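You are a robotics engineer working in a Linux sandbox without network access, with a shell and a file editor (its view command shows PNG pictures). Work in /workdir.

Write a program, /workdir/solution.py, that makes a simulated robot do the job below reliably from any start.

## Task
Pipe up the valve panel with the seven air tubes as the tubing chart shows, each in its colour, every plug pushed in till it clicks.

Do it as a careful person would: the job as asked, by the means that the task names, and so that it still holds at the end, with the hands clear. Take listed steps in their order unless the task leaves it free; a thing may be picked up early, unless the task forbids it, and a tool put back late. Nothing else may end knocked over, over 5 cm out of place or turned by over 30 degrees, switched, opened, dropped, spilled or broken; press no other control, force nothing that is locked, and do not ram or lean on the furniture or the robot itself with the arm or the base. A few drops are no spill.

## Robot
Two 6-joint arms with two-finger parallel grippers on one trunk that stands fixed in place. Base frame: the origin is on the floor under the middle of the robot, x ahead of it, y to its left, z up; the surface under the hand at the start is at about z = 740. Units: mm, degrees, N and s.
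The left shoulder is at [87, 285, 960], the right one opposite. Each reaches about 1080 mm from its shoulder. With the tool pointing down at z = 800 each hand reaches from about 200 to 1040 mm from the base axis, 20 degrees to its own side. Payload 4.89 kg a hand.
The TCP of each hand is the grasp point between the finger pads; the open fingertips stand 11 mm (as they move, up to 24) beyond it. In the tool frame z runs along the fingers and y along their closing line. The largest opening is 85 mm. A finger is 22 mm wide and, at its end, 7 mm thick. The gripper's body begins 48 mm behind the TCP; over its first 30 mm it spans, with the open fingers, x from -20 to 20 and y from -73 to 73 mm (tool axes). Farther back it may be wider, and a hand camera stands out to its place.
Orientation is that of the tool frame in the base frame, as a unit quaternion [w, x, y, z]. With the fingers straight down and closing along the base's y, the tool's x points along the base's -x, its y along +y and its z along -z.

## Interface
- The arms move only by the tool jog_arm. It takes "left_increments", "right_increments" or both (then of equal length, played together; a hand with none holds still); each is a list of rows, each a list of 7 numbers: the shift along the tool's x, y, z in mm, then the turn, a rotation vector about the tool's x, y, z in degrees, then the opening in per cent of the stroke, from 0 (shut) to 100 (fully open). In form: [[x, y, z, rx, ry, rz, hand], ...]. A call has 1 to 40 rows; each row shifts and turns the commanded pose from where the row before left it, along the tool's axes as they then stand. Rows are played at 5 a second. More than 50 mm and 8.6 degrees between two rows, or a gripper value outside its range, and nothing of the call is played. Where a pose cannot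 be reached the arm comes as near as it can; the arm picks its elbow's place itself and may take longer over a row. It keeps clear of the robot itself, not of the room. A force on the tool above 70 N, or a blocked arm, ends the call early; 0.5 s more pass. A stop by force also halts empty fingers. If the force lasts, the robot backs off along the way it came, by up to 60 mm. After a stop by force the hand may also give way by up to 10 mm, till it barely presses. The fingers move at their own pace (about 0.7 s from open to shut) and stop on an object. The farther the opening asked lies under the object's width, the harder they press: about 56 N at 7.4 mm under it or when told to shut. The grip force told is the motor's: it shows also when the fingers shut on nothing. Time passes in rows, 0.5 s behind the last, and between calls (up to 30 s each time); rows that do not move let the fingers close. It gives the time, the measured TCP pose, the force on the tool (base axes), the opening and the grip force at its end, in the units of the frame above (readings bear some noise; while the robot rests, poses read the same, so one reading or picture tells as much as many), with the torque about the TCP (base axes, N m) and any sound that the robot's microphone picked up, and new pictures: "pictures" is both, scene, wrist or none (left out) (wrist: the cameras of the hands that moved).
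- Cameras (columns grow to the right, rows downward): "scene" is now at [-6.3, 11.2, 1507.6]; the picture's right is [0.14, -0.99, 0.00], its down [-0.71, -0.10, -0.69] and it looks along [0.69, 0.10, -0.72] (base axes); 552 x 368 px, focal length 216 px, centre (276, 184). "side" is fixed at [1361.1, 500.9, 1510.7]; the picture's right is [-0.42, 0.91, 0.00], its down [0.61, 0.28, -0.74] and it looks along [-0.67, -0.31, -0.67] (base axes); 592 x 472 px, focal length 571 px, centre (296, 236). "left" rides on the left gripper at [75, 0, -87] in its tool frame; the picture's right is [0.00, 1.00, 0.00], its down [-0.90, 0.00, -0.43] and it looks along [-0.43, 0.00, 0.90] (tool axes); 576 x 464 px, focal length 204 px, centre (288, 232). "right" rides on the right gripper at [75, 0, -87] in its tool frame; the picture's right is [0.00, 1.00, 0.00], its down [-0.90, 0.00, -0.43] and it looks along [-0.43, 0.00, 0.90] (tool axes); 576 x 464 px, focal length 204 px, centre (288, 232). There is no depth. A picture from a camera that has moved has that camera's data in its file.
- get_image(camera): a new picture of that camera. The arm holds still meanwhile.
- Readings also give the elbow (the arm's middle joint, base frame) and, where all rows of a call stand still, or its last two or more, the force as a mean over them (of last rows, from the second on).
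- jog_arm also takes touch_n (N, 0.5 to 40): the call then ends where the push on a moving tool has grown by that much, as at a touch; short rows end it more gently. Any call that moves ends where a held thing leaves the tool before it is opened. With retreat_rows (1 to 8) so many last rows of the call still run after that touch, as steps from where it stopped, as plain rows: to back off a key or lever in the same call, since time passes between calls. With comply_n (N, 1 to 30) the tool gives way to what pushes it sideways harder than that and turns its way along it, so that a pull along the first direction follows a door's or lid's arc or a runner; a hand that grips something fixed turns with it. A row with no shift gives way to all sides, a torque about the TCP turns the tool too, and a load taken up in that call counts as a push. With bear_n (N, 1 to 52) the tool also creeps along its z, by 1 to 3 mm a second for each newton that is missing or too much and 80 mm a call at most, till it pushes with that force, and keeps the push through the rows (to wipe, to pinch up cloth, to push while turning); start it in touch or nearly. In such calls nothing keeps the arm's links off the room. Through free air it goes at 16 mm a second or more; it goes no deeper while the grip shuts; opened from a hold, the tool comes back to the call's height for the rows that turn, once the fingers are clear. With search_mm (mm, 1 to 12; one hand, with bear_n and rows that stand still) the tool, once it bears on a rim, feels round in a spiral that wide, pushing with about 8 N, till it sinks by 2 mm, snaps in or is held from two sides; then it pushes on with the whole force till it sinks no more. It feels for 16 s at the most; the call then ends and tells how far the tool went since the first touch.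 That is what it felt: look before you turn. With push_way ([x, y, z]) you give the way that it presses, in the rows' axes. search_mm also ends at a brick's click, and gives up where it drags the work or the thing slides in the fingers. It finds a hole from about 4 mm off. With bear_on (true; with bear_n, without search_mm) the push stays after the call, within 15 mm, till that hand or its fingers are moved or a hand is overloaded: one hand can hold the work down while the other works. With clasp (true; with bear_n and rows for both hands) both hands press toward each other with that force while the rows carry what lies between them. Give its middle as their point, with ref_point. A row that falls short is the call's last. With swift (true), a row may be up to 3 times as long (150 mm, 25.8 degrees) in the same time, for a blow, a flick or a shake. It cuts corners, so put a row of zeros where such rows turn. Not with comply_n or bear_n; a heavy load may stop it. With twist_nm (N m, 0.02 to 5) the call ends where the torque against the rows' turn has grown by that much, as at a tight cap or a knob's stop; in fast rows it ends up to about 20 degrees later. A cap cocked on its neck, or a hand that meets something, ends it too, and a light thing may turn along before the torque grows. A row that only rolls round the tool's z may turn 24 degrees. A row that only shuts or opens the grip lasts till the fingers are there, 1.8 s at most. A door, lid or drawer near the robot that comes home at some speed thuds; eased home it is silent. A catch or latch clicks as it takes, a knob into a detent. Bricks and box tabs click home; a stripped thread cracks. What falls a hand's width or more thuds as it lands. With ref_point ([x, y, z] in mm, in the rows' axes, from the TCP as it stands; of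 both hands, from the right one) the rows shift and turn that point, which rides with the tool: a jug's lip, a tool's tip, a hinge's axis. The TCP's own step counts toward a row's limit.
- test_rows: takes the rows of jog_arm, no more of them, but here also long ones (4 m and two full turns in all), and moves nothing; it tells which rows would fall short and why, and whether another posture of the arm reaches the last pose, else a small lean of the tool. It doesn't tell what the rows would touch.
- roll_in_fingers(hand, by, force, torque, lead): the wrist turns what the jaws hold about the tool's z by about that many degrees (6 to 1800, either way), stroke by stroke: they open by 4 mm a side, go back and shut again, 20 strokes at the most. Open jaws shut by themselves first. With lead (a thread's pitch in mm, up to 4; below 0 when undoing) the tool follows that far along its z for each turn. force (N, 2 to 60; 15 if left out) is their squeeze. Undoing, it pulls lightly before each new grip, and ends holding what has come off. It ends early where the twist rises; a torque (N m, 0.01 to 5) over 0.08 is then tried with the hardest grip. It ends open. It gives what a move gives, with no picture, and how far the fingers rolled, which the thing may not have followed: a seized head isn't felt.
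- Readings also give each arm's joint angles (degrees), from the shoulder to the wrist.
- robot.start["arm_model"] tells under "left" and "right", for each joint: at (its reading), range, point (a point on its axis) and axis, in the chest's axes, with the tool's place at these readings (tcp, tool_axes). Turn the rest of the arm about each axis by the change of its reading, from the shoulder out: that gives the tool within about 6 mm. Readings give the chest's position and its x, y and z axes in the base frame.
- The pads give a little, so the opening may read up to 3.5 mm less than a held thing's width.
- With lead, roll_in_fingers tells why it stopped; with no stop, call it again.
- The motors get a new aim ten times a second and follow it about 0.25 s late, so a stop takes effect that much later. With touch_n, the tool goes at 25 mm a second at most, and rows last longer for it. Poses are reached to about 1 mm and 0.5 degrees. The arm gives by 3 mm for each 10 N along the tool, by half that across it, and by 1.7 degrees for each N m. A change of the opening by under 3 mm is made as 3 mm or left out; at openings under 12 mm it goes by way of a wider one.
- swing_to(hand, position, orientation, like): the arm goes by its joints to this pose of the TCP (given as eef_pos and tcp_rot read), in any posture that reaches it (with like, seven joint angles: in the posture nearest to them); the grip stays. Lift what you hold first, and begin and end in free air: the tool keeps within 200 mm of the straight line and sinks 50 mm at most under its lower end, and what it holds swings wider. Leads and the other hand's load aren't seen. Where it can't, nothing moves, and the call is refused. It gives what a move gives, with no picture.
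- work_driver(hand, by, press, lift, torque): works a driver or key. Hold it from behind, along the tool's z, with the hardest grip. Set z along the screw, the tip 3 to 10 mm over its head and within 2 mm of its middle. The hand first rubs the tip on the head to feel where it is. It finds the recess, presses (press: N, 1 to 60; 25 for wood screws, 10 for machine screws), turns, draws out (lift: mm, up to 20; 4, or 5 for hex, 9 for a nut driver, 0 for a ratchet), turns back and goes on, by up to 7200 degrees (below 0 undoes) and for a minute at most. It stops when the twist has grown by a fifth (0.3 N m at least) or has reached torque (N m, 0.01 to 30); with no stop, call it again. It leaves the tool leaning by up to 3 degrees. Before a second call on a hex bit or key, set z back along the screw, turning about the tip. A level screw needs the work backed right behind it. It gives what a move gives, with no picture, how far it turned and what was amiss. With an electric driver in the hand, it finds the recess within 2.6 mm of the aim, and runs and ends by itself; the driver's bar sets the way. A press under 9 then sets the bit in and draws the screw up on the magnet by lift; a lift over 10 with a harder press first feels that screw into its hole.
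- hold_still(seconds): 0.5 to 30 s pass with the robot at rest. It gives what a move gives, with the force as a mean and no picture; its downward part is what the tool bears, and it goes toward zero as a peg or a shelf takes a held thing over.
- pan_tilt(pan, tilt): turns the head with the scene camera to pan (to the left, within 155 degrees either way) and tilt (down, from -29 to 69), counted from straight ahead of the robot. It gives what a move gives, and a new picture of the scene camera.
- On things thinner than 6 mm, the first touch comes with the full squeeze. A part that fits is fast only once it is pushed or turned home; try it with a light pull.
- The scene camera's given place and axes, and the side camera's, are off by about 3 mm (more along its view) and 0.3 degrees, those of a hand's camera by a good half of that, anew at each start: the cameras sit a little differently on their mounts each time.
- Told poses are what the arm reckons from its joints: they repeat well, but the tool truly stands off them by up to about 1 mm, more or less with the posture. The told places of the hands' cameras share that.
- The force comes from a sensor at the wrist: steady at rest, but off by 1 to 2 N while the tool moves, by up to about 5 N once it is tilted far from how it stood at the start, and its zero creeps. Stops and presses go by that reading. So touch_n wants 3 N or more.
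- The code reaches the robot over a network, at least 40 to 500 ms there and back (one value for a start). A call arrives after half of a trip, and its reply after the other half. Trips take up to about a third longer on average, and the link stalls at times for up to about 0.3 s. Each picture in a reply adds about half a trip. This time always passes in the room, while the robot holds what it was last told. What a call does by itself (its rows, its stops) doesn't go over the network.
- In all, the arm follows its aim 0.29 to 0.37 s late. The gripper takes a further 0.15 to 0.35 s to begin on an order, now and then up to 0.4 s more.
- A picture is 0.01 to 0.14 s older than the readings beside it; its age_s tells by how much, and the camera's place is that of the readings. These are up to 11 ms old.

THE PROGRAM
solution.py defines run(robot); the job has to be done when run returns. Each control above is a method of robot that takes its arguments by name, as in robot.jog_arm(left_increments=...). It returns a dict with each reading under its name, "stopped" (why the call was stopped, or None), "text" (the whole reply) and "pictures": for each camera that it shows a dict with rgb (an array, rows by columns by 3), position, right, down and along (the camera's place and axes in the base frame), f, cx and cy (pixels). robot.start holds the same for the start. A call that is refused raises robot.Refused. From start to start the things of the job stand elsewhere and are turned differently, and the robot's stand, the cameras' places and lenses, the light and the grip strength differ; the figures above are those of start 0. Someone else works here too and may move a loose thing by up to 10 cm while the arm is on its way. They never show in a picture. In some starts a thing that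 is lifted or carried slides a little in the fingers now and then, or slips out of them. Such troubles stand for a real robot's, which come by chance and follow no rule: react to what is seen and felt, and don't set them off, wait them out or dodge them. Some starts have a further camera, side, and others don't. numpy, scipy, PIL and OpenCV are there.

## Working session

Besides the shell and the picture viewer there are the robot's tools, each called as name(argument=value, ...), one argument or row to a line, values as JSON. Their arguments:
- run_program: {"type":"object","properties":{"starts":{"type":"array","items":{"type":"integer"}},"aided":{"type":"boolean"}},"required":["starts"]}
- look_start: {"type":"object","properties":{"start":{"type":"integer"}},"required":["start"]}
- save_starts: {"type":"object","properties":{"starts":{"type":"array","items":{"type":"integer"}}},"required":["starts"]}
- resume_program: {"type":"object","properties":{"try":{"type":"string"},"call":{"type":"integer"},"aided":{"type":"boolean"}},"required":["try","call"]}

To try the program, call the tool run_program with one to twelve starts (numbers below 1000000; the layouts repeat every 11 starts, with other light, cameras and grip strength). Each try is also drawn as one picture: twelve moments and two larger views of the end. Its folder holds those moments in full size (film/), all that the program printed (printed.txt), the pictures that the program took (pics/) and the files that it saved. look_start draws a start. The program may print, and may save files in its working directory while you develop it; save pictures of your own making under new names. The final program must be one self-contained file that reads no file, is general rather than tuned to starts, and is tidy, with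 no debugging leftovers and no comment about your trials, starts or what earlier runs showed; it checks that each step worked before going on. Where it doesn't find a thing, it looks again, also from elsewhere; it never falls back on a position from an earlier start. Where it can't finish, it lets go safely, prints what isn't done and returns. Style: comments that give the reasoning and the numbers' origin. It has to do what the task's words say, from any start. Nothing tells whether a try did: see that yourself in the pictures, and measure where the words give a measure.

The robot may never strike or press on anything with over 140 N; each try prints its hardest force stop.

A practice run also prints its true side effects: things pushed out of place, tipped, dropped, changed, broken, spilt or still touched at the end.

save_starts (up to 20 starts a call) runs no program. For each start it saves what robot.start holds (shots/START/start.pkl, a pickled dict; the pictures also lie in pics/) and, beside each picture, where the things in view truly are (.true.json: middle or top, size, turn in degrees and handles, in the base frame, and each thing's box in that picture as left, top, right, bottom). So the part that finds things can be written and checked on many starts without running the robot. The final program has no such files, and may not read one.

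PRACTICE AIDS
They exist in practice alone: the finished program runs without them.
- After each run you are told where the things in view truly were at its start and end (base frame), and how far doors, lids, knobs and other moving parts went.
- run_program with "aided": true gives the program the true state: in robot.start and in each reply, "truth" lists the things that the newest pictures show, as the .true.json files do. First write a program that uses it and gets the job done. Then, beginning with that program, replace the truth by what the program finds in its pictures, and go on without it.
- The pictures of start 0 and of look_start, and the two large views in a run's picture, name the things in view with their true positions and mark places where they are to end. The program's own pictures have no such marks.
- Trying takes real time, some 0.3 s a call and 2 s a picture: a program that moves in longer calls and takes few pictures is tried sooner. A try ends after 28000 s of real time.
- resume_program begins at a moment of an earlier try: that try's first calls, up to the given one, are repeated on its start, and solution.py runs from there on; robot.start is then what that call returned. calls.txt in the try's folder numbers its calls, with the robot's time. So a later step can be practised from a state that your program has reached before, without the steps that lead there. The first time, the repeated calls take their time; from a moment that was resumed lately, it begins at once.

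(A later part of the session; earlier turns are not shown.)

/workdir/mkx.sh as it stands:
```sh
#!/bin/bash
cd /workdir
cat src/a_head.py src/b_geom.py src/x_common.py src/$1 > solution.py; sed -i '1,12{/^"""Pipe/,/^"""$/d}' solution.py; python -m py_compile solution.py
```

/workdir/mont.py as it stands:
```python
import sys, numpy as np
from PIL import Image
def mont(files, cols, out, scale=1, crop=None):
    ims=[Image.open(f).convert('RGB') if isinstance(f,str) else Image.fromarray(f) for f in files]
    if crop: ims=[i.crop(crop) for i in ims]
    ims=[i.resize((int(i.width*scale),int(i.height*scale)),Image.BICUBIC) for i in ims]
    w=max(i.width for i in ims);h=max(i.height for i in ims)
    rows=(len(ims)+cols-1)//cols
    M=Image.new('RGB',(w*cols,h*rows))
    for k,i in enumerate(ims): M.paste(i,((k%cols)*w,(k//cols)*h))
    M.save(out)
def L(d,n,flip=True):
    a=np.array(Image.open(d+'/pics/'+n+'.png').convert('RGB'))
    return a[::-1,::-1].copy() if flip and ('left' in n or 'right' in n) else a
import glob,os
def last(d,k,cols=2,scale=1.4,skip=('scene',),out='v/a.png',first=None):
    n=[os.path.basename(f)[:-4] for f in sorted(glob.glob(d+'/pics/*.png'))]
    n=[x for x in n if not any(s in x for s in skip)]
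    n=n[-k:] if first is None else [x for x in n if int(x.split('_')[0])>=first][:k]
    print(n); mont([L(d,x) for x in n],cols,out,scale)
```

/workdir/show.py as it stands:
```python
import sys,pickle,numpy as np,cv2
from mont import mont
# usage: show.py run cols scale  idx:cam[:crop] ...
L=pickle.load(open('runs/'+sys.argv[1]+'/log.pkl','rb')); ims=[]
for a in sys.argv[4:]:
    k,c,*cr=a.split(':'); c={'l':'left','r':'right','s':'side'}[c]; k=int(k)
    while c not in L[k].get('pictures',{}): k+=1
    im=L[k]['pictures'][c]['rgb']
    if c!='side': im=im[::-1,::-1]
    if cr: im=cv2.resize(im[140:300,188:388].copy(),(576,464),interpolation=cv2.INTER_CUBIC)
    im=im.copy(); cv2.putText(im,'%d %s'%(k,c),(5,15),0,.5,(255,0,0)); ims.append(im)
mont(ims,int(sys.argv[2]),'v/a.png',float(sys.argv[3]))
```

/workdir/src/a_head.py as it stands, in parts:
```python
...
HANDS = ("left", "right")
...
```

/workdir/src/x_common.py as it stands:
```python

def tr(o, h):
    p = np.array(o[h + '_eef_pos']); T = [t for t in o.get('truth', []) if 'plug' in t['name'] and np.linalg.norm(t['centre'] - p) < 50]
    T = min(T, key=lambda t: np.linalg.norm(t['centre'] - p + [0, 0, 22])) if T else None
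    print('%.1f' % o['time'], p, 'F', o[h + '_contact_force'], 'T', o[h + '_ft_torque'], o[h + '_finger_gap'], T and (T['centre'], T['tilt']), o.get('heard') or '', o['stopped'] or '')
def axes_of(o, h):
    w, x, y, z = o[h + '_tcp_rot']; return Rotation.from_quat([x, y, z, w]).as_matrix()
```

resume_program(
  try="012_start6",
  call=88,
  aided=true,
)

```text
start 6: the program ran to its end; ended at 201 s after 13 calls; force stops 0; side effects: air line yellow e a is still touched; air line yellow e b is still touched; picture: runs/016_start6/film.png
truly, at the start (base frame, mm): black air tube middle [776.0, 264.0, 743.0]; black tube plug middle [780.0, 431.0, 746.0], turned -94.0 degrees; black tube plug middle [773.0, 97.0, 746.0], turned -25.0 degrees; blue air tube middle [733.0, 297.0, 743.0]; blue tube plug middle [738.0, 464.0, 746.0], turned -155.0 degrees; blue tube plug middle [728.0, 130.0, 746.0], turned -15.0 degrees; yellow air tube middle [755.0, -222.0, 743.0]; yellow tube plug middle [728.0, -57.0, 746.0], turned 6.0 degrees; yellow tube plug middle [781.0, -387.0, 746.0], turned -174.0 degrees; blue air tube middle [688.0, 327.0, 743.0]; blue tube plug middle [698.0, 494.0, 746.0], turned -157.0 degrees; blue tube plug middle [678.0, 161.0, 746.0], turned -17.0 degrees; yellow air tube middle [761.0, -162.0, 744.0]; yellow tube plug middle [759.0, 5.0, 746.0], turned 1.0 degrees; yellow tube plug middle [733.0, -324.0, 746.0], turned 162.0 degrees; blue air tube middle [644.0, 261.0, 743.0]
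truly, at the end (base frame, mm): black air tube middle [776.0, 264.0, 743.0]; black tube plug middle [780.0, 431.0, 746.0], turned -94.0 degrees; black tube plug middle [773.0, 97.0, 746.0], turned -25.0 degrees; blue air tube middle [733.0, 297.0, 743.0]; blue tube plug middle [738.0, 464.0, 746.0], turned -155.0 degrees; blue tube plug middle [728.0, 130.0, 746.0], turned -15.0 degrees; yellow air tube middle [755.0, -222.0, 743.0]; yellow tube plug middle [728.0, -57.0, 746.0], turned -4.0 degrees; yellow tube plug middle [781.0, -387.0, 746.0], turned -169.0 degrees; blue air tube middle [688.0, 327.0, 743.0]; blue tube plug middle [698.0, 494.0, 746.0], turned -157.0 degrees; blue tube plug middle [678.0, 161.0, 746.0], turned -17.0 degrees; yellow air tube middle [903.0, -55.0, 871.0]; yellow tube plug middle [908.0, 13.0, 800.0], turned -79.0 degrees; yellow tube plug middle [838.0, -73.0, 802.0], turned -162.0 degrees; blue air tube middle [644.0, 261.0, 743.0]
181.5 [832.  -74.5 838.6] F [-1.6, -0.1, 1.3] T [-0.03, 0.09, -0.03] 12.8 ([838.0, -73.0, 812.0], 1) snap stopped in row 8 (left hand): the force on the tool changed by as much as was asked; the commanded pose now lies on the row's line, as far along as the tool got
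183.7 [831.7 -74.4 833.9] F [-3.3, -1.7, 21.7] T [-0.02, -0.03, 0.0] 12.8 ([838.0, -73.0, 808.0], 2)  
[-1. -0. -0.] 185.1 [831.7 -74.4 833.9] F [-3.5, -1.8, 21.8] T [-0.01, -0.13, -0.01] 12.8 ([838.0, -73.0, 807.0], 2)  
[-1. -0. -0.] 186.4 [831.6 -74.4 833.9] F [-0.5, -1.1, 21.7] T [-0.02, -0.19, -0.02] 12.8 ([838.0, -73.0, 807.0], 2)  
[-1. -0. -0.] 187.8 [831.4 -74.5 833.8] F [2.2, -0.6, 21.1] T [0.01, -0.34, -0.01] 12.8 ([838.0, -73.0, 807.0], 1)  
[-0. -1. -0.] 189.3 [831.3 -74.6 833.8] F [2.4, 1.9, 20.7] T [0.09, -0.38, -0.01] 12.8 ([838.0, -73.0, 807.0], 1)  
[-0. -0. -2.] 190.7 [831.3 -74.7 833.7] F [1.3, 1.7, 24.4] T [0.1, -0.35, 0.0] 12.8 ([838.0, -73.0, 807.0], 1)  
[-0.3 -0.  -2. ] 192.1 [831.  -74.6 832.6] F [3.9, 0.0, 26.6] T [0.0, -0.41, -0.02] 12.8 ([838.0, -73.0, 807.0], 1)  
[-0.3 -0.  -2. ] 193.4 [830.9 -74.5 832.5] F [3.8, -0.5, 29.2] T [0.01, -0.47, -0.02] 12.8 ([838.0, -73.0, 807.0], 1)  
[-0.3 -0.  -2. ] 194.8 [830.7 -74.5 832.4] F [3.2, -0.7, 32.5] T [-0.01, -0.52, -0.02] 12.8 ([838.0, -73.0, 807.0], 1)  
[-0.3 -0.  -2. ] 196.2 [830.4 -74.8 831.8] F [2.9, -1.2, 35.6] T [-0.03, -0.45, -0.01] 12.8 ([838.0, -73.0, 806.0], 0)  
[-0.3 -0.  -2. ] 197.6 [830.1 -74.8 831. ] F [1.9, -1.2, 37.0] T [-0.02, -0.5, -0.02] 12.8 ([838.0, -73.0, 806.0], 1)  
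[-0.3 -0.  -2. ] 199.0 [830.1 -74.7 829.9] F [3.0, -1.1, 39.2] T [-0.05, -0.44, -0.05] 12.8 ([838.0, -73.0, 806.0], 1)  
[-0. -0. -2.] 200.4 [830.3 -74.9 824.8] F [4.0, -1.0, 33.5] T [0.03, -0.46, -0.01] 12.8 ([838.0, -73.0, 802.0], 1) snap 
[{'name': 'yellow tube plug', 'centre': [908.0, 13.0, 800.0], 'size': [13.0, 13.0, 38.0], 'yaw': -79.0, 'tilt': 1, 'foot_top_z': [781.0, 819.0]}, {'name': 'yellow tube plug', 'centre': [838.0, -73.0, 802.0], 'size': [13.0, 13.0, 38.0], 'yaw': -162.0, 'tilt': 1, 'foot_top_z': [783.0, 821.0]}]
```

```bash
cd /workdir && cat > src/x1.py <<'EOF'
def run(robot):
    o = robot.start
    o = robot.jog_arm(left_increments=[[0]*7], right_increments=[[0]*7])
    for h in HANDS:
        R = axes_of(o, h); tr(o, h)
        o = robot.jog_arm(**{h + '_increments': [list(R.T @ (-4 * Z)) + [0] * 4] * 2}); tr(o, h)
        o = robot.jog_arm(**{h + '_increments': [[0] * 7] * 5}, bear_n=46, search_mm=5, push_way=list(R.T @ -Z)); tr(o, h)
        print([l for l in o['text'].split('\n') if not l.startswith(('left', 'right', 'chest', 'head'))])
        o = robot.jog_arm(**{h + '_increments': [[0] * 7] * 3}); tr(o, h)
EOF
./mkx.sh x1.py
```

```text
(no output)
```

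resume_program(
  try="012_start6",
  call=79,
  aided=true,
)

```text
start 6: the program ran to its end; ended at 185 s after 7 calls; force stops 0; side effects: air line yellow e a is still touched; air line yellow e b is still touched; picture: runs/017_start6/film.png
truly, at the start (base frame, mm): black air tube middle [776.0, 264.0, 743.0]; black tube plug middle [780.0, 431.0, 746.0], turned -94.0 degrees; black tube plug middle [773.0, 97.0, 746.0], turned -25.0 degrees; blue air tube middle [733.0, 297.0, 743.0]; blue tube plug middle [738.0, 464.0, 746.0], turned -155.0 degrees; blue tube plug middle [728.0, 130.0, 746.0], turned -15.0 degrees; yellow air tube middle [755.0, -222.0, 743.0]; yellow tube plug middle [728.0, -57.0, 746.0], turned 6.0 degrees; yellow tube plug middle [781.0, -387.0, 746.0], turned -174.0 degrees; blue air tube middle [688.0, 327.0, 743.0]; blue tube plug middle [698.0, 494.0, 746.0], turned -157.0 degrees; blue tube plug middle [678.0, 161.0, 746.0], turned -17.0 degrees; yellow air tube middle [761.0, -162.0, 744.0]; yellow tube plug middle [759.0, 5.0, 746.0], turned 1.0 degrees; yellow tube plug middle [733.0, -324.0, 746.0], turned 162.0 degrees; blue air tube middle [644.0, 261.0, 743.0]
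truly, at the end (base frame, mm): black air tube middle [776.0, 264.0, 743.0]; black tube plug middle [780.0, 431.0, 746.0], turned -94.0 degrees; black tube plug middle [773.0, 97.0, 746.0], turned -25.0 degrees; blue air tube middle [733.0, 297.0, 743.0]; blue tube plug middle [738.0, 464.0, 746.0], turned -155.0 degrees; blue tube plug middle [728.0, 130.0, 746.0], turned -15.0 degrees; yellow air tube middle [755.0, -222.0, 743.0]; yellow tube plug middle [728.0, -57.0, 746.0], turned -4.0 degrees; yellow tube plug middle [781.0, -387.0, 746.0], turned -169.0 degrees; blue air tube middle [688.0, 327.0, 743.0]; blue tube plug middle [698.0, 494.0, 746.0], turned -157.0 degrees; blue tube plug middle [678.0, 161.0, 746.0], turned -17.0 degrees; yellow air tube middle [903.0, -55.0, 871.0]; yellow tube plug middle [908.0, 13.0, 800.0], turned -79.0 degrees; yellow tube plug middle [838.0, -73.0, 802.0], turned -161.0 degrees; blue air tube middle [644.0, 261.0, 743.0]
166.7 [904.9  18.8 849.5] F [-0.5, 0.7, 2.2] T [0.18, 0.07, 0.03] 12.8 ([908.0, 14.0, 827.0], 6)  
167.9 [904.9  19.  841.6] F [0.2, 0.5, 2.1] T [0.19, 0.13, 0.0] 12.8 ([908.0, 14.0, 819.0], 6)  
174.8 [904.   19.9 821.3] F [-3.4, -0.4, 4.7] T [0.21, 0.15, 0.04] 12.8 ([908.0, 13.0, 800.0], 0) snap stopped in row 5 (left hand): it sank and bears again, or is held from two sides; the commanded pose is now the measured one
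['time: 174.8', 'the left tool went since the first touch: [-0.7, 0.8, -14.8]', 'heard: snap', 'stopped in row 5 (left hand): it sank and bears again, or is held from two sides; the commanded pose is now the measured one']
176.2 [904.1  19.9 821.3] F [-4.1, -0.7, 4.7] T [0.24, 0.18, 0.06] 12.8 ([908.0, 13.0, 800.0], 0)  
176.2 [830.8 -76.  854. ] F [0.4, -0.5, -2.2] T [0.03, -0.15, 0.02] 12.8 ([837.0, -75.0, 828.0], 1)  
177.4 [830.7 -76.  845.9] F [0.8, 0.1, -1.5] T [-0.02, -0.05, -0.03] 12.8 ([837.0, -75.0, 819.0], 1)  
183.7 [830.5 -74.9 825.6] F [-2.2, -0.9, 0.6] T [-0.03, -0.19, 0.0] 12.8 ([838.0, -73.0, 802.0], 0) snap stopped in row 5 (right hand): it sank and bears again, or is held from two sides; the commanded pose is now the measured one
['time: 183.7', 'the right tool went since the first touch: [0.0, 1.1, -16.7]', 'heard: snap', 'stopped in row 5 (right hand): it sank and bears again, or is held from two sides; the commanded pose is now the measured one']
185.1 [830.6 -74.9 825.6] F [-2.1, -0.7, 0.4] T [-0.06, -0.11, -0.02] 12.8 ([838.0, -73.0, 802.0], 0)
```

```bash
cd /workdir && cat > src/x1.py <<'EOF'
def run(robot):
    o = robot.start
    o = robot.jog_arm(left_increments=[[0]*7], right_increments=[[0]*7])
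    for f, s in ((12, 6), (50, 2)):
      for h in HANDS:
        R = axes_of(o, h); tr(o, h)
        o = robot.jog_arm(**{h + '_increments': [[0] * 7] * 2}, bear_n=f, search_mm=s, push_way=list(R.T @ -Z)); tr(o, h)
        print([l for l in o['text'].split('\n') if 'went' in l], [k for k in o if not k.startswith(('left', 'right'))])
EOF
./mkx.sh x1.py; grep -n "inhand\|take_hanging\|take_tube\|plug_in" runs/012_start9/debug.txt | head -30 | cut -c1-200
```

```text
34:#11 36.3 take_tube:667 R [ 653.2  -21.4 1155.7] err [ 0.2  1.2 -0.7] az 60 ln -0.0 F [-0.2, -0.4, -0.2] gap 12.9  
35:#12 41.7 take_hanging:627 L [707.2  87.5 936.9] err [-0.4  0.2  0.5] az -112 ln 25.0 F [0.7, 1.1, 0.2] gap 85.1  
36:#13 43.8 take_hanging:627 L [682.7  91.3 936.5] err [-0.5  0.1  0.1] az -86 ln 25.1 F [0.8, 0.0, -0.2] gap 85.1  
37:#14 45.8 take_hanging:627 L [659.2  84.2 936.6] err [-0.3  0.1  0.2] az -60 ln 25.1 F [0.4, 0.0, -0.3] gap 85.1  
40:#16 48.4 take_hanging:642 L [660.   73.4 866.8] err [-1.2 -0.1  0.2] az -60 ln 50.6 F [-0.1, 0.0, 0.1] gap 45.2  
41:#17 50.2 take_hanging:643 L [681.5  38.4 866.7] err [ 0.4 -0.4  0.1] az -60 ln 50.6 F [0.0, 0.6, -1.3] gap 45.2  
42:#18 52.0 take_hanging:644 L [681.5  38.4 866.7] err [ 0.2 -0.2  0.1] az -60 ln 50.6 F [0.1, 1.0, -1.2] gap 12.9  
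43:         inhand left ahead/side/down [-2.6  0.2 -2.1] tilt 2 expected tilt 8.67 
44:#19 56.0 take_tube:683 L [ 684.    42.8 1105. ] err [ 0.3  0.1 -0.4] az -60 ln 42.0 F [1.2, 0.3, -1.1] gap 12.9  
45:#19 56.0 take_tube:683 R [681.6 -14.4 856. ] err [-0.4 -0.1 -0.6] az 60 ln 74.9 F [3.3, 1.0, -4.5] gap 12.9  
48:#23 63.1 take_hanging:627 R [709.2 -54.9 938.4] err [ 0.8  0.3 -0.1] az 112 ln 25.1 F [-0.2, 0.2, -1.2] gap 85.1  
49:#24 65.2 take_hanging:627 R [684.7 -59.6 938.2] err [ 0.7 -0.5 -0.3] az 86 ln 25.1 F [0.7, 0.0, -1.1] gap 85.1  
50:#25 67.3 take_hanging:627 R [660.7 -51.8 938.8] err [0.4 0.1 0.3] az 60 ln 25.0 F [1.2, 0.2, -1.3] gap 85.1  
53:#27 69.5 take_hanging:642 R [658.  -55.8 872. ] err [ 0.2 -0.1 -0.4] az 60 ln 47.8 F [1.7, 0.2, -2.8] gap 45.2  
54:#28 71.3 take_hanging:643 R [677.8 -21.4 872.1] err [ 0.  -0.4 -0.3] az 60 ln 47.7 F [1.8, 0.3, -2.6] gap 45.2  
55:#29 72.9 take_hanging:644 R [677.8 -21.3 872.1] err [ 0.  -0.1 -0.2] az 60 ln 47.7 F [2.4, 0.6, -2.5] gap 12.9  
56:         inhand right ahead/side/down [0.4 0.4 1.5] tilt 8 expected tilt 12.72 
57:#30 75.9 plug_in:699 L [785.4  76.3 887.2] err [-0.7  0.3 -0.1] az -60 ln 42.0 F [1.2, -0.2, 0.0] gap 12.9  
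58:#30 75.9 plug_in:699 R [714.3 -17.8 892.4] err [-0.1  0.1  0.1] az 10 ln 34.9 F [1.6, -0.2, -1.5] gap 12.9  
59:#32 82.5 plug_in:702 L [902.5  18.9 847.8] err [-0.3  0.2  0.5] az -60 ln 41.9 F [0.3, -0.5, -1.0] gap 12.9  
60:#32 82.5 plug_in:702 R [830.6 -74.5 852.7] err [-0.5  0.7  0.4] az 10 ln 34.9 F [2.2, 0.2, -1.0] gap 12.9  
62:         inhand left ahead/side/down [-5.6  0.5 -2.1] tilt 9 expected tilt 0.33 [-2.8  5.3 31.6]
64:         inhand right ahead/side/down [-0.3  0.2  0.9] tilt 5 expected tilt 0.29 [-0.8  1.  28.5]
204:#116 240.5 take_tube:683 L [682.7  83.1 860.3] err [-0.3 -0.2 -0. ] az -60 ln 42.0 F [0.6, 0.9, 0.2] gap 12.5  
205:#116 240.5 take_tube:683 R [ 682.4   29.8 1103.8] err [-1.  -0.6 -0.4] az 60 ln 35.0 F [1.9, 0.1, -2.5] gap 12.9  
208:#120 246.6 take_hanging:627 L [707.5 127.  936. ] err [-0.2 -0.3 -0.4] az -112 ln 25.0 F [0.5, 0.5, 0.3] gap 84.7  
209:#121 248.7 take_hanging:627 L [683.  131.1 936.8] err [-0.3 -0.1  0.4] az -86 ln 25.0 F [1.3, 0.1, 0.9] gap 84.7  
210:#122 250.7 take_hanging:627 L [659.7 123.9 936.5] err [ 0.1 -0.2  0.1] az -60 ln 24.9 F [0.6, 0.2, 0.3] gap 84.7  
213:#124 253.1 take_hanging:642 L [679.3 121.8 863.1] err [-0.5  0.2  0.3] az -60 ln 52.9 F [0.3, -0.2, 1.0] gap 44.8  
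214:#125 254.9 take_hanging:643 L [699.5  87.  862.4] err [-0.2  0.1 -0.4] az -60 ln 52.9 F [0.7, 1.2, -0.2] gap 44.8  
```

resume_program(
  try="012_start6",
  call=79,
  aided=true,
)

```text
start 6: the program ran to its end; ended at 208 s after 5 calls; force stops 0; side effects: air line yellow e a is still touched; air line yellow e b is still touched; picture: runs/018_start6/film.png
truly, at the start (base frame, mm): black air tube middle [776.0, 264.0, 743.0]; black tube plug middle [780.0, 431.0, 746.0], turned -94.0 degrees; black tube plug middle [773.0, 97.0, 746.0], turned -25.0 degrees; blue air tube middle [733.0, 297.0, 743.0]; blue tube plug middle [738.0, 464.0, 746.0], turned -155.0 degrees; blue tube plug middle [728.0, 130.0, 746.0], turned -15.0 degrees; yellow air tube middle [755.0, -222.0, 743.0]; yellow tube plug middle [728.0, -57.0, 746.0], turned 6.0 degrees; yellow tube plug middle [781.0, -387.0, 746.0], turned -174.0 degrees; blue air tube middle [688.0, 327.0, 743.0]; blue tube plug middle [698.0, 494.0, 746.0], turned -157.0 degrees; blue tube plug middle [678.0, 161.0, 746.0], turned -17.0 degrees; yellow air tube middle [761.0, -162.0, 744.0]; yellow tube plug middle [759.0, 5.0, 746.0], turned 1.0 degrees; yellow tube plug middle [733.0, -324.0, 746.0], turned 162.0 degrees; blue air tube middle [644.0, 261.0, 743.0]
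truly, at the end (base frame, mm): black air tube middle [776.0, 264.0, 743.0]; black tube plug middle [780.0, 431.0, 746.0], turned -94.0 degrees; black tube plug middle [773.0, 97.0, 746.0], turned -25.0 degrees; blue air tube middle [733.0, 297.0, 743.0]; blue tube plug middle [738.0, 464.0, 746.0], turned -155.0 degrees; blue tube plug middle [728.0, 130.0, 746.0], turned -15.0 degrees; yellow air tube middle [755.0, -222.0, 743.0]; yellow tube plug middle [728.0, -57.0, 746.0], turned -4.0 degrees; yellow tube plug middle [781.0, -387.0, 746.0], turned -169.0 degrees; blue air tube middle [688.0, 327.0, 743.0]; blue tube plug middle [698.0, 494.0, 746.0], turned -157.0 degrees; blue tube plug middle [678.0, 161.0, 746.0], turned -17.0 degrees; yellow air tube middle [906.0, -52.0, 875.0]; yellow tube plug middle [908.0, 13.0, 800.0], turned -79.0 degrees; yellow tube plug middle [839.0, -73.0, 811.0], turned -161.0 degrees; blue air tube middle [644.0, 261.0, 743.0]
166.7 [904.9  18.8 849.5] F [-0.5, 0.7, 2.2] T [0.18, 0.07, 0.03] 12.8 ([908.0, 14.0, 827.0], 6)  
176.1 [904.9  17.4 831.1] F [0.2, 0.6, 3.1] T [0.12, 0.06, 0.03] 12.8 ([908.0, 11.0, 809.0], 4)  stopped in row 2 (left hand): it sank and bears again, or is held from two sides; the commanded pose is now the measured one
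['the left tool went since the first touch: [0.0, -1.6, -4.9]'] ['stopped', 'text', 'time', 'the left tool went since the first touch', 'chest position', 'chest axes', 'head pan, tilt', 'stopped in row 2 (left hand)', 'truth', 'pictures']
176.1 [830.9 -76.  853.9] F [0.0, 0.4, -2.1] T [-0.03, -0.18, -0.06] 12.8 ([837.0, -75.0, 827.0], 1)  stopped in row 2 (left hand): it sank and bears again, or is held from two sides; the commanded pose is now the measured one
183.2 [831.7 -73.8 838.3] F [0.9, -1.5, -1.5] T [-0.01, -0.11, 0.02] 12.8 ([838.0, -73.0, 812.0], 2)  stopped in row 2 (right hand): it sank and bears again, or is held from two sides; the commanded pose is now the measured one
['the right tool went since the first touch: [0.3, 1.7, -2.9]'] ['stopped', 'text', 'time', 'the right tool went since the first touch', 'chest position', 'chest axes', 'head pan, tilt', 'stopped in row 2 (right hand)', 'truth', 'pictures']
183.2 [904.9  17.3 831.2] F [0.4, 0.9, 2.5] T [0.16, 0.09, 0.01] 12.8 ([908.0, 11.0, 809.0], 4)  stopped in row 2 (right hand): it sank and bears again, or is held from two sides; the commanded pose is now the measured one
190.5 [904.   19.9 821.2] F [-3.2, 1.2, 4.5] T [0.23, 0.12, 0.01] 12.8 ([908.0, 13.0, 800.0], 0) snap stopped in row 2 (left hand): it sank and bears again, or is held from two sides; the commanded pose is now the measured one
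['the left tool went since the first touch: [-0.8, 2.6, -10.0]'] ['stopped', 'text', 'time', 'the left tool went since the first touch', 'chest position', 'chest axes', 'head pan, tilt', 'heard', 'stopped in row 2 (left hand)', 'truth', 'pictures']
190.5 [831.7 -73.6 839.4] F [-0.7, -1.2, 0.4] T [0.0, -0.01, 0.02] 12.8 ([838.0, -73.0, 813.0], 2) snap stopped in row 2 (left hand): it sank and bears again, or is held from two sides; the commanded pose is now the measured one
207.9 [831.8 -73.2 837.7] F [-3.1, -4.2, 7.2] T [-0.17, 0.05, -0.04] 12.8 ([839.0, -73.0, 811.0], 3)  
['the right tool went since the first touch: [0.2, 0.3, -1.6]'] ['stopped', 'text', 'time', 'the right tool went since the first touch', 'chest position', 'chest axes', 'head pan, tilt', 'truth', 'pictures']
```

```bash
cd /workdir && sed -i 's/((12, 6), (50, 2))/((12, 6), (50, 6))/; s/, \[k for k in o if not k.startswith((.left., .right.))\])/)/' src/x1.py && ./mkx.sh x1.py && cat src/x1.py
```

```text
def run(robot):
    o = robot.start
    o = robot.jog_arm(left_increments=[[0]*7], right_increments=[[0]*7])
    for f, s in ((12, 6), (50, 6)):
      for h in HANDS:
        R = axes_of(o, h); tr(o, h)
        o = robot.jog_arm(**{h + '_increments': [[0] * 7] * 2}, bear_n=f, search_mm=s, push_way=list(R.T @ -Z)); tr(o, h)
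        print([l for l in o['text'].split('\n') if 'went' in l])
```

resume_program(
  try="012_start6",
  call=79,
  aided=true,
)

```text
start 6: the program ran to its end; ended at 208 s after 5 calls; force stops 0; side effects: air line yellow e a is still touched; air line yellow e b is still touched; picture: runs/019_start6/film.png
truly, at the start (base frame, mm): black air tube middle [776.0, 264.0, 743.0]; black tube plug middle [780.0, 431.0, 746.0], turned -94.0 degrees; black tube plug middle [773.0, 97.0, 746.0], turned -25.0 degrees; blue air tube middle [733.0, 297.0, 743.0]; blue tube plug middle [738.0, 464.0, 746.0], turned -155.0 degrees; blue tube plug middle [728.0, 130.0, 746.0], turned -15.0 degrees; yellow air tube middle [755.0, -222.0, 743.0]; yellow tube plug middle [728.0, -57.0, 746.0], turned 6.0 degrees; yellow tube plug middle [781.0, -387.0, 746.0], turned -174.0 degrees; blue air tube middle [688.0, 327.0, 743.0]; blue tube plug middle [698.0, 494.0, 746.0], turned -157.0 degrees; blue tube plug middle [678.0, 161.0, 746.0], turned -17.0 degrees; yellow air tube middle [761.0, -162.0, 744.0]; yellow tube plug middle [759.0, 5.0, 746.0], turned 1.0 degrees; yellow tube plug middle [733.0, -324.0, 746.0], turned 162.0 degrees; blue air tube middle [644.0, 261.0, 743.0]
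truly, at the end (base frame, mm): black air tube middle [776.0, 264.0, 743.0]; black tube plug middle [780.0, 431.0, 746.0], turned -94.0 degrees; black tube plug middle [773.0, 97.0, 746.0], turned -25.0 degrees; blue air tube middle [733.0, 297.0, 743.0]; blue tube plug middle [738.0, 464.0, 746.0], turned -155.0 degrees; blue tube plug middle [728.0, 130.0, 746.0], turned -15.0 degrees; yellow air tube middle [755.0, -222.0, 743.0]; yellow tube plug middle [728.0, -57.0, 746.0], turned -4.0 degrees; yellow tube plug middle [781.0, -387.0, 746.0], turned -169.0 degrees; blue air tube middle [688.0, 327.0, 743.0]; blue tube plug middle [698.0, 494.0, 746.0], turned -157.0 degrees; blue tube plug middle [678.0, 161.0, 746.0], turned -17.0 degrees; yellow air tube middle [906.0, -53.0, 874.0]; yellow tube plug middle [908.0, 13.0, 800.0], turned -79.0 degrees; yellow tube plug middle [838.0, -73.0, 812.0], turned -164.0 degrees; blue air tube middle [644.0, 261.0, 743.0]
166.7 [904.9  18.8 849.5] F [-0.5, 0.7, 2.2] T [0.18, 0.07, 0.03] 12.8 ([908.0, 14.0, 827.0], 6)  
176.1 [904.9  17.4 831.1] F [0.2, 0.6, 3.1] T [0.12, 0.06, 0.03] 12.8 ([908.0, 11.0, 809.0], 4)  stopped in row 2 (left hand): it sank and bears again, or is held from two sides; the commanded pose is now the measured one
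['the left tool went since the first touch: [0.0, -1.6, -4.9]']
176.1 [830.9 -76.  853.9] F [0.0, 0.4, -2.1] T [-0.03, -0.18, -0.06] 12.8 ([837.0, -75.0, 827.0], 1)  stopped in row 2 (left hand): it sank and bears again, or is held from two sides; the commanded pose is now the measured one
183.2 [831.7 -73.8 838.3] F [0.9, -1.5, -1.5] T [-0.01, -0.11, 0.02] 12.8 ([838.0, -73.0, 812.0], 2)  stopped in row 2 (right hand): it sank and bears again, or is held from two sides; the commanded pose is now the measured one
['the right tool went since the first touch: [0.3, 1.7, -2.9]']
183.2 [904.9  17.3 831.2] F [0.4, 0.9, 2.5] T [0.16, 0.09, 0.01] 12.8 ([908.0, 11.0, 809.0], 4)  stopped in row 2 (right hand): it sank and bears again, or is held from two sides; the commanded pose is now the measured one
190.5 [904.1  19.7 821.3] F [-3.9, 0.8, 4.3] T [0.22, 0.12, 0.02] 12.8 ([908.0, 13.0, 800.0], 0) snap stopped in row 2 (left hand): it sank and bears again, or is held from two sides; the commanded pose is now the measured one
['the left tool went since the first touch: [-0.7, 2.4, -9.8]']
190.5 [831.7 -73.6 839.2] F [-1.3, -0.9, 0.4] T [-0.04, -0.06, -0.02] 12.8 ([838.0, -73.0, 813.0], 2) snap stopped in row 2 (left hand): it sank and bears again, or is held from two sides; the commanded pose is now the measured one
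207.9 [831.4 -73.9 837.4] F [3.0, -4.9, 6.3] T [-0.17, -0.32, -0.02] 12.8 ([838.0, -73.0, 812.0], 2)  
['the right tool went since the first touch: [-0.4, -0.3, -1.6]']
```

resume_program(
  try="012_start9",
  call=33,
  aided=true,
)

```text
start 9: the program ran to its end; ended at 123 s after 5 calls; force stops 0; side effects: air line yellow e a is still touched; air line yellow e b is still touched; picture: runs/020_start9/film.png
truly, at the start (base frame, mm): black air tube middle [752.0, 309.0, 743.0]; black tube plug middle [750.0, 476.0, 746.0], turned -33.0 degrees; black tube plug middle [774.0, 144.0, 746.0], turned -93.0 degrees; blue air tube middle [721.0, 223.0, 747.0]; blue tube plug middle [814.0, 358.0, 746.0], turned 137.0 degrees; blue tube plug middle [680.0, 65.0, 746.0], turned -4.0 degrees; yellow air tube middle [756.0, -201.0, 745.0]; yellow tube plug middle [736.0, -35.0, 746.0], turned -18.0 degrees; yellow tube plug middle [757.0, -366.0, 746.0], turned -170.0 degrees; blue air tube middle [712.0, 219.0, 743.0]; blue tube plug middle [690.0, 384.0, 746.0], turned -60.0 degrees; blue tube plug middle [741.0, 54.0, 746.0], turned -16.0 degrees; yellow air tube middle [732.0, -193.0, 743.0]; yellow tube plug middle [778.0, -34.0, 746.0], turned -12.0 degrees; yellow tube plug middle [696.0, -355.0, 746.0], turned -176.0 degrees; blue air tube middle [658.0, 340.0, 743.0]
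truly, at the end (base frame, mm): black air tube middle [752.0, 309.0, 743.0]; black tube plug middle [750.0, 476.0, 746.0], turned -33.0 degrees; black tube plug middle [774.0, 144.0, 746.0], turned -93.0 degrees; blue air tube middle [721.0, 223.0, 747.0]; blue tube plug middle [814.0, 358.0, 746.0], turned 137.0 degrees; blue tube plug middle [680.0, 65.0, 746.0], turned -4.0 degrees; yellow air tube middle [754.0, -199.0, 743.0]; yellow tube plug middle [735.0, -34.0, 747.0], turned -171.0 degrees; yellow tube plug middle [758.0, -366.0, 746.0], turned 1.0 degrees; blue air tube middle [712.0, 219.0, 743.0]; blue tube plug middle [690.0, 384.0, 746.0], turned -60.0 degrees; blue tube plug middle [741.0, 54.0, 746.0], turned -16.0 degrees; yellow air tube middle [893.0, -46.0, 877.0]; yellow tube plug middle [900.0, 25.0, 795.0], turned -123.0 degrees; yellow tube plug middle [838.0, -74.0, 802.0], turned -143.0 degrees; blue air tube middle [658.0, 340.0, 743.0]
83.8 [902.4  19.1 847.9] F [0.3, -0.1, -0.8] T [-0.03, -0.02, -0.05] 12.9 ([904.0, 17.0, 826.0], 9)  
90.9 [899.2  21.8 822.5] F [1.3, -0.2, 1.9] T [0.01, 0.04, -0.06] 12.9 ([901.0, 20.0, 801.0], 10)  stopped in row 2 (left hand): it sank and bears again, or is held from two sides; the commanded pose is now the measured one
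['the left tool went since the first touch: [-3.2, 2.8, -13.2]']
90.9 [830.3 -74.1 852.9] F [2.1, 0.0, -1.0] T [0.0, 0.19, 0.01] 12.9 ([837.0, -73.0, 827.0], 5)  stopped in row 2 (left hand): it sank and bears again, or is held from two sides; the commanded pose is now the measured one
103.0 [831.6 -75.7 837.2] F [1.2, 1.2, -1.0] T [0.04, 0.17, 0.0] 12.9 ([839.0, -74.0, 812.0], 3)  stopped in row 2 (right hand): it sank and bears again, or is held from two sides; the commanded pose is now the measured one
['the right tool went since the first touch: [1.3, -1.3, -4.5]']
103.0 [899.2  21.7 822.6] F [1.0, 0.1, -0.3] T [0.0, 0.06, -0.1] 12.9 ([901.0, 20.0, 801.0], 10)  stopped in row 2 (right hand): it sank and bears again, or is held from two sides; the commanded pose is now the measured one
113.1 [897.6  27.4 816.7] F [-0.8, -0.1, 3.5] T [0.03, 0.16, -0.08] 12.9 ([899.0, 25.0, 795.0], 9)  stopped in row 2 (left hand): it sank and bears again, or is held from two sides; the commanded pose is now the measured one
['the left tool went since the first touch: [-1.4, 5.5, -5.9]']
113.1 [831.5 -75.4 838.3] F [0.1, 0.0, 1.1] T [0.0, 0.17, 0.01] 12.9 ([839.0, -73.0, 812.0], 3)  stopped in row 2 (left hand): it sank and bears again, or is held from two sides; the commanded pose is now the measured one
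123.4 [828.4 -75.9 826.1] F [0.4, -0.3, 2.3] T [-0.05, 0.12, 0.04] 12.9 ([838.0, -74.0, 802.0], 1) snap stopped in row 2 (right hand): it sank and bears again, or is held from two sides; the commanded pose is now the measured one
['the right tool went since the first touch: [-3.2, -0.5, -12.3]']
```

```bash
cd /workdir && cat > src/x1.py <<'EOF'
def run(robot):
    o = robot.start; h = 'right'; R = axes_of(o, h); tr(o, h)
    for f in (20, 30, 38, 44, 50):
        o = robot.jog_arm(right_increments=[[0] * 7] * 8, bear_n=f, comply_n=2, push_way=list(R.T @ -Z)); tr(o, h); print(o['right_tcp_rot'], o.get('right_mean force'))
        if 'snap' in str(o.get('heard')): break
EOF
./mkx.sh x1.py
```

```text
(no output)
```

resume_program(
  try="012_start6",
  call=88,
  aided=true,
)

```text
start 6: the program ran to its end; ended at 191 s after 4 calls; force stops 0; side effects: air line yellow e a is still touched; air line yellow e b is still touched; picture: runs/021_start6/film.png
truly, at the start (base frame, mm): black air tube middle [776.0, 264.0, 743.0]; black tube plug middle [780.0, 431.0, 746.0], turned -94.0 degrees; black tube plug middle [773.0, 97.0, 746.0], turned -25.0 degrees; blue air tube middle [733.0, 297.0, 743.0]; blue tube plug middle [738.0, 464.0, 746.0], turned -155.0 degrees; blue tube plug middle [728.0, 130.0, 746.0], turned -15.0 degrees; yellow air tube middle [755.0, -222.0, 743.0]; yellow tube plug middle [728.0, -57.0, 746.0], turned 6.0 degrees; yellow tube plug middle [781.0, -387.0, 746.0], turned -174.0 degrees; blue air tube middle [688.0, 327.0, 743.0]; blue tube plug middle [698.0, 494.0, 746.0], turned -157.0 degrees; blue tube plug middle [678.0, 161.0, 746.0], turned -17.0 degrees; yellow air tube middle [761.0, -162.0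, 744.0]; yellow tube plug middle [759.0, 5.0, 746.0], turned 1.0 degrees; yellow tube plug middle [733.0, -324.0, 746.0], turned 162.0 degrees; blue air tube middle [644.0, 261.0, 743.0]
truly, at the end (base frame, mm): black air tube middle [776.0, 264.0, 743.0]; black tube plug middle [780.0, 431.0, 746.0], turned -94.0 degrees; black tube plug middle [773.0, 97.0, 746.0], turned -25.0 degrees; blue air tube middle [733.0, 297.0, 743.0]; blue tube plug middle [738.0, 464.0, 746.0], turned -155.0 degrees; blue tube plug middle [728.0, 130.0, 746.0], turned -15.0 degrees; yellow air tube middle [755.0, -222.0, 743.0]; yellow tube plug middle [728.0, -57.0, 746.0], turned -4.0 degrees; yellow tube plug middle [781.0, -387.0, 746.0], turned -169.0 degrees; blue air tube middle [688.0, 327.0, 743.0]; blue tube plug middle [698.0, 494.0, 746.0], turned -157.0 degrees; blue tube plug middle [678.0, 161.0, 746.0], turned -17.0 degrees; yellow air tube middle [903.0, -55.0, 870.0]; yellow tube plug middle [908.0, 13.0, 800.0], turned -79.0 degrees; yellow tube plug middle [838.0, -73.0, 802.0], turned -161.0 degrees; blue air tube middle [644.0, 261.0, 743.0]
181.5 [832.  -74.5 838.6] F [-1.6, -0.1, 1.3] T [-0.03, 0.09, -0.03] 12.8 ([838.0, -73.0, 812.0], 1) snap stopped in row 8 (left hand): the force on the tool changed by as much as was asked; the commanded pose now lies on the row's line, as far along as the tool got
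183.9 [830.9 -74.9 833.6] F [-3.9, -1.9, 20.9] T [0.0, -0.08, 0.0] 12.8 ([838.0, -73.0, 808.0], 0)  
[0.312, -0.088, 0.945, 0.031] [-2.71, -1.29, 14.63]
186.3 [830.6 -74.6 832.2] F [-1.2, 0.3, 28.4] T [0.07, -0.22, 0.0] 12.8 ([838.0, -73.0, 806.0], 0)  
[0.318, -0.088, 0.943, 0.032] [-2.03, -1.54, 27.49]
188.7 [830.5 -75.1 830.8] F [-0.5, 0.2, 37.4] T [0.14, -0.43, 0.02] 12.8 ([838.0, -73.0, 806.0], 0)  
[0.328, -0.088, 0.94, 0.032] [-0.76, 0.01, 35.89]
191.1 [830.5 -74.9 825.1] F [-0.6, -0.6, 43.7] T [0.13, -0.31, 0.05] 12.8 ([838.0, -73.0, 802.0], 0) snap 
[0.33, -0.088, 0.939, 0.032] [-0.29, -0.48, 39.82]
```

```bash
cd /workdir && grep -n "^#19[0-6]\|^#18[89]" runs/012_start9/debug.txt | cut -c1-220; python - <<'EOF'
import pickle
L=pickle.load(open('runs/012_start9/log.pkl','rb'))
print([l for l in L[193]['text'].split('\n') if not l.startswith(('chest','head'))])
import collections,re,glob
C=collections.Counter()
for d in glob.glob('runs/01[12]*'):
    for o in pickle.load(open(d+'/log.pkl','rb')):
        for l in o['text'].split('\n'):
            if not l.startswith(('chest','head','left_','right_','time')): C[re.sub(r'[-\d.]+','#',l)[:230]]+=1
for k,v in C.most_common(): print(v,k)
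EOF
```

```text
323:#188 390.8 press:723 R [829.3 -39.8 835.9] err [1.2 0.2 1.4] az 0 ln 42.0 F [5.4, 3.6, 1.8] gap 12.9  
324:#189 392.8 press:723 R [829.1 -39.5 829.3] err [ 1.   0.5 37.8] az 0 ln 42.0 F [4.7, 2.6, -0.6] gap 12.9  stopped in row 7 (right hand): TOUCH; the commanded pose now lies on the row's line, as fa
326:#190 394.9 press:723 R [828.6 -39.6 824.3] err [ 0.5  0.4 32.8] az 0 ln 42.0 F [0.3, 0.5, 1.5] gap 12.9 snap stopped in row 8 (right hand): TOUCH; the commanded pose now lies on the row's line, as fa
328:#191 396.7 withdraw:763 L [902.5  55.2 822.5] err [ 0.2 -0.4  0.2] az -60 ln 48.8 F [1.0, 0.9, 0.2] gap 22.4  
329:#191 396.7 withdraw:763 R [829.3 -39.8 823.3] err [ 0.7 -0.2 -1. ] az 0 ln 43.0 F [3.0, 0.9, -1.4] gap 22.0  
330:#193 408.2 withdraw:769 L [809.6 217.6 986.5] err [ 0.5 -0.7  0.1] az -60 ln 48.7 F [1.1, 0.3, -0.4] gap 22.4  
331:#193 408.2 withdraw:769 R [671.5 -40.9 983.8] err [-3.8 -1.2 -4.7] az -0 ln 44.6 F [2.7, 0.7, -1.8] gap 22.0  
333:#195 409.4 withdraw:763 L [809.7 217.6 986.6] err [ 0.4 -0.4  0.2] az -60 ln 48.7 F [1.2, 0.4, -0.3] gap 22.4  
334:#195 409.4 withdraw:763 R [671.6 -39.9 983.9] err [0.1 1.  0.1] az -0 ln 44.6 F [2.6, 0.7, -1.5] gap 22.0  
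335:#196 410.6 withdraw:769 L [809.7 217.6 986.6] err [ 0.2 -0.2  0.1] az -60 ln 48.7 F [1.1, 0.2, -0.4] gap 22.4  
336:#196 410.6 withdraw:769 R [666.8 -40.7 988.4] err [-0.1 -0.2 -0.1] az -0 ln 44.6 F [2.7, 0.4, -1.5] gap 22.0  
['time: 408.2', 'left_eef_pos: [809.6, 217.6, 986.5]', 'left_tcp_rot: [0.357, 0.457, 0.789, -0.205]', 'left_contact_force: [1.1, 0.3, -0.4]', 'left_ft_torque: [-0.05, 0.05, -0.13]', 'left_finger_gap: 22.4', 'left_gripper_force: 0.0', 'left_joint angles: [-7.8, 32.0, 0.0, 90.9, 146.2, 46.0, -58.5]', 'left_elbow: [284.0, 443.9, 1319.9]', 'right_eef_pos: [671.5, -40.9, 983.8]', 'right_tcp_rot: [0.379, 0.002, 0.925, 0.003]', 'right_contact_force: [2.7, 0.7, -1.8]', 'right_ft_torque: [-0.07, 0.11, -0.09]', 'right_finger_gap: 22.0', 'right_gripper_force: 0.0', 'right_joint angles: [27.2, 26.4, 0.0, 103.3, 171.0, 108.5, 20.5]', 'right_elbow: [225.0, -327.0, 1341.0]', "left joints allow a turn about the tool's z of: [110.0, -230.0]", "right joints allow a turn about the tool's z of: [150.0, -190.0]"]
738 right joints allow a turn about the tool's z of: [#, #]
685 left joints allow a turn about the tool's z of: [#, #]
158 taken
152 stopped in row # (right hand): the force on the tool changed by as much as was asked; the commanded pose now lies on the row's line, as far along as the tool got
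110 stopped in row # (left hand): the force on the tool changed by as much as was asked; the commanded pose now lies on the row's line, as far along as the tool got
31 heard: snap
3 heard: pop
2 stopped in row # (right hand): the held thing left the tool; the commanded pose is now the measured one
```

```bash
cd /workdir && python - <<'EOF'
import pickle,glob,numpy as np
L=pickle.load(open('runs/012_start9/log.pkl','rb'))
m=L[0]['arm_model']['right']
print({k:(v if k!='joints' else None) for k,v in m.items()} if isinstance(m,dict) else None)
for j in (m['joints'] if isinstance(m,dict) else m): print(j)
for d in sorted(glob.glob('runs/012*')):
    L=pickle.load(open(d+'/log.pkl','rb'))
    for h in ('left','right'):
        J=np.array([o[h+'_joint angles'] for o in L if h+'_joint angles' in o]); print(d,h,J.min(0),J.max(0))
EOF
```

```text
{'at': [0.2, 21.55, 0.0, 82.27, 103.88, 90.03, 0.26], 'range': [[-170.0, 170.0], [-95.0, 112.0], [0.0, 0.0], [2.0, 164.0], [-66.0, 273.0], [-170.0, 170.0], [-175.0, 175.0]], 'point': [[60.0, -420.0, 0.0], [59.5, -282.0, 0.0], [59.5, -282.0, 0.0], [216.1, -412.4, 395.3], [596.7, -411.1, 301.7], [596.3, -284.1, 301.7], [696.4, -283.8, 201.8]], 'axis': [[0.0, 0.0, 1.0], [-0.0036, 1.0, 0.0], [0.0, 0.0, 0.0], [-0.0036, 1.0, 0.0], [0.0036, -1.0, 0.0], [-1.0, -0.0036, -0.0011], [0.0011, -0.0005, -1.0]], 'slides': [False, False, False, False, False, False, False], 'tcp': [696.5, -283.9, 59.7], 'tool_axes': [[-1.0, 0.001, -0.0011], [0.001, 1.0, -0.0005], [0.0011, -0.0005, -1.0]]}Traceback (most recent call last):
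  File "<stdin>", line 5, in <module>
KeyError: 'joints'
```

```bash
cd /workdir && tail -22 runs/012_start1/debug.txt | cut -c1-200; python show.py 012_start1 2 1 331:l 331:r 332:r 333:r; python - <<'EOF'
import json,glob
f=sorted(glob.glob('/workdir/shots/1/pics/*side*.true.json'))[0]
T=json.load(open(f)); T=T if isinstance(T,list) else T.get('things',T)
print([t['name'] for t in T])
EOF
```

```text
      push left 30 depth 9.71 
#326 727.5 press:723 L [ 728.6 -106.5  825.2] err [ 0.8  0.2 35.7] az -0 ln 42.0 F [2.9, -0.3, -6.5] gap 12.7 snap stopped in row 7 (left hand): TOUCH; the commanded pose now lies on the row's line, a
      push left 40 depth 14.31 snap
#327 729.4 press:723 R [ 803.8 -237.3  823.9] err [ 0.1  0.9 34.8] az 55 ln 35.0 F [-2.2, 1.2, -7.5] gap 12.7 snap stopped in row 6 (right hand): TOUCH; the commanded pose now lies on the row's line, 
      push right 30 depth 15.2 snap
#328 731.8 withdraw:763 L [ 729.1 -106.4  825.7] err [0.5 0.1 0.5] az -0 ln 41.9 F [1.4, 0.2, -1.8] gap 22.4  
#328 731.8 withdraw:763 R [ 803.8 -237.3  823.9] err [0. 0. 0.] az 55 ln 35.4 F [-0.3, 1.9, 1.2] gap 22.4  
#330 742.4 withdraw:769 L [ 585.4 -105.5  985.2] err [ 1.4  0.5 -1.3] az -0 ln 41.9 F [2.0, -0.3, -2.8] gap 22.4  
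#330 742.4 withdraw:769 R [ 736.  -333.5  992.2] err [-1.5 -0.8  4.9] az 55 ln 35.6 F [0.3, 1.0, -0.2] gap 22.4  
      ===== yellow [('RED SHUT', -60, 33), ('1B', -3, 35)]
#332 746.2 choose:576 L [639.4 236.2 985. ] err [ 1.2  0.7 -1.5] az -0 ln 5.0 F [0.6, -0.6, -1.1] gap 22.4  
#332 746.2 choose:576 R [ 638.  -343.9  987.3] err [ 0.2 -0.2  0. ] az 0 ln 5.1 F [0.3, -0.3, 0.0] gap 22.4  
      lying yellow 0.76 [ 668.1 -110.5  746. ] 95.27 0.82 0.0 0.28 True 3.85
      lying yellow 0.67 [ 669.2 -120.6  746. ] 100.23 0.97 0.79 0.32 True 4.54
      lying yellow 0.86 [ 668.1 -110.1  746.8] 92.86 0.84 0.03 0.29 True 3.78
#333 752.1 pick:598 R [ 668.5 -109.9  844.2] err [0.4 0.2 0.4] az -87 ln 0.1 F [0.0, -0.3, 0.2] gap 27.3  
      lying yellow 0.98 [ 668.  -109.7  746.8] 94.77 0.69 0.0 0.15 True 3.12
#334 754.0 pick:609 R [ 667.8 -109.9  782.4] err [-0.2 -0.2  0.6] az -85 ln 0.0 F [-1.1, 0.1, 2.0] gap 27.3  
#335 755.9 pick:610 R [ 667.6 -110.   771.2] err [-0.4 -0.3 11.4] az -85 ln 0.0 F [-0.7, -0.3, 1.3] gap 27.3  stopped in row 6 (right hand): TOUCH; the commanded pose now lies on the row's line, as fa
#336 757.6 pick:611 R [ 668.5 -109.9  775.6] err [0.9 0.1 4.4] az -85 ln 0.0 F [-0.6, -0.1, 8.9] gap 0.0  
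#337 760.2 pick:613 R [ 668.  -109.7  771.3] err [-0.5  0.2 -4.3] az -85 ln 0.1 F [-0.4, -0.2, 0.6] gap 26.8  
      TROUBLE the fingers did not shut on the sleeve alone
['black air tube', 'black tube plug', 'black tube plug', 'blue air tube', 'blue tube plug', 'blue tube plug', 'yellow air tube', 'yellow tube plug', 'yellow tube plug', 'blue air tube', 'blue tube plug', 'blue tube plug', 'yellow air tube', 'yellow tube plug', 'yellow tube plug', 'blue air tube']
```

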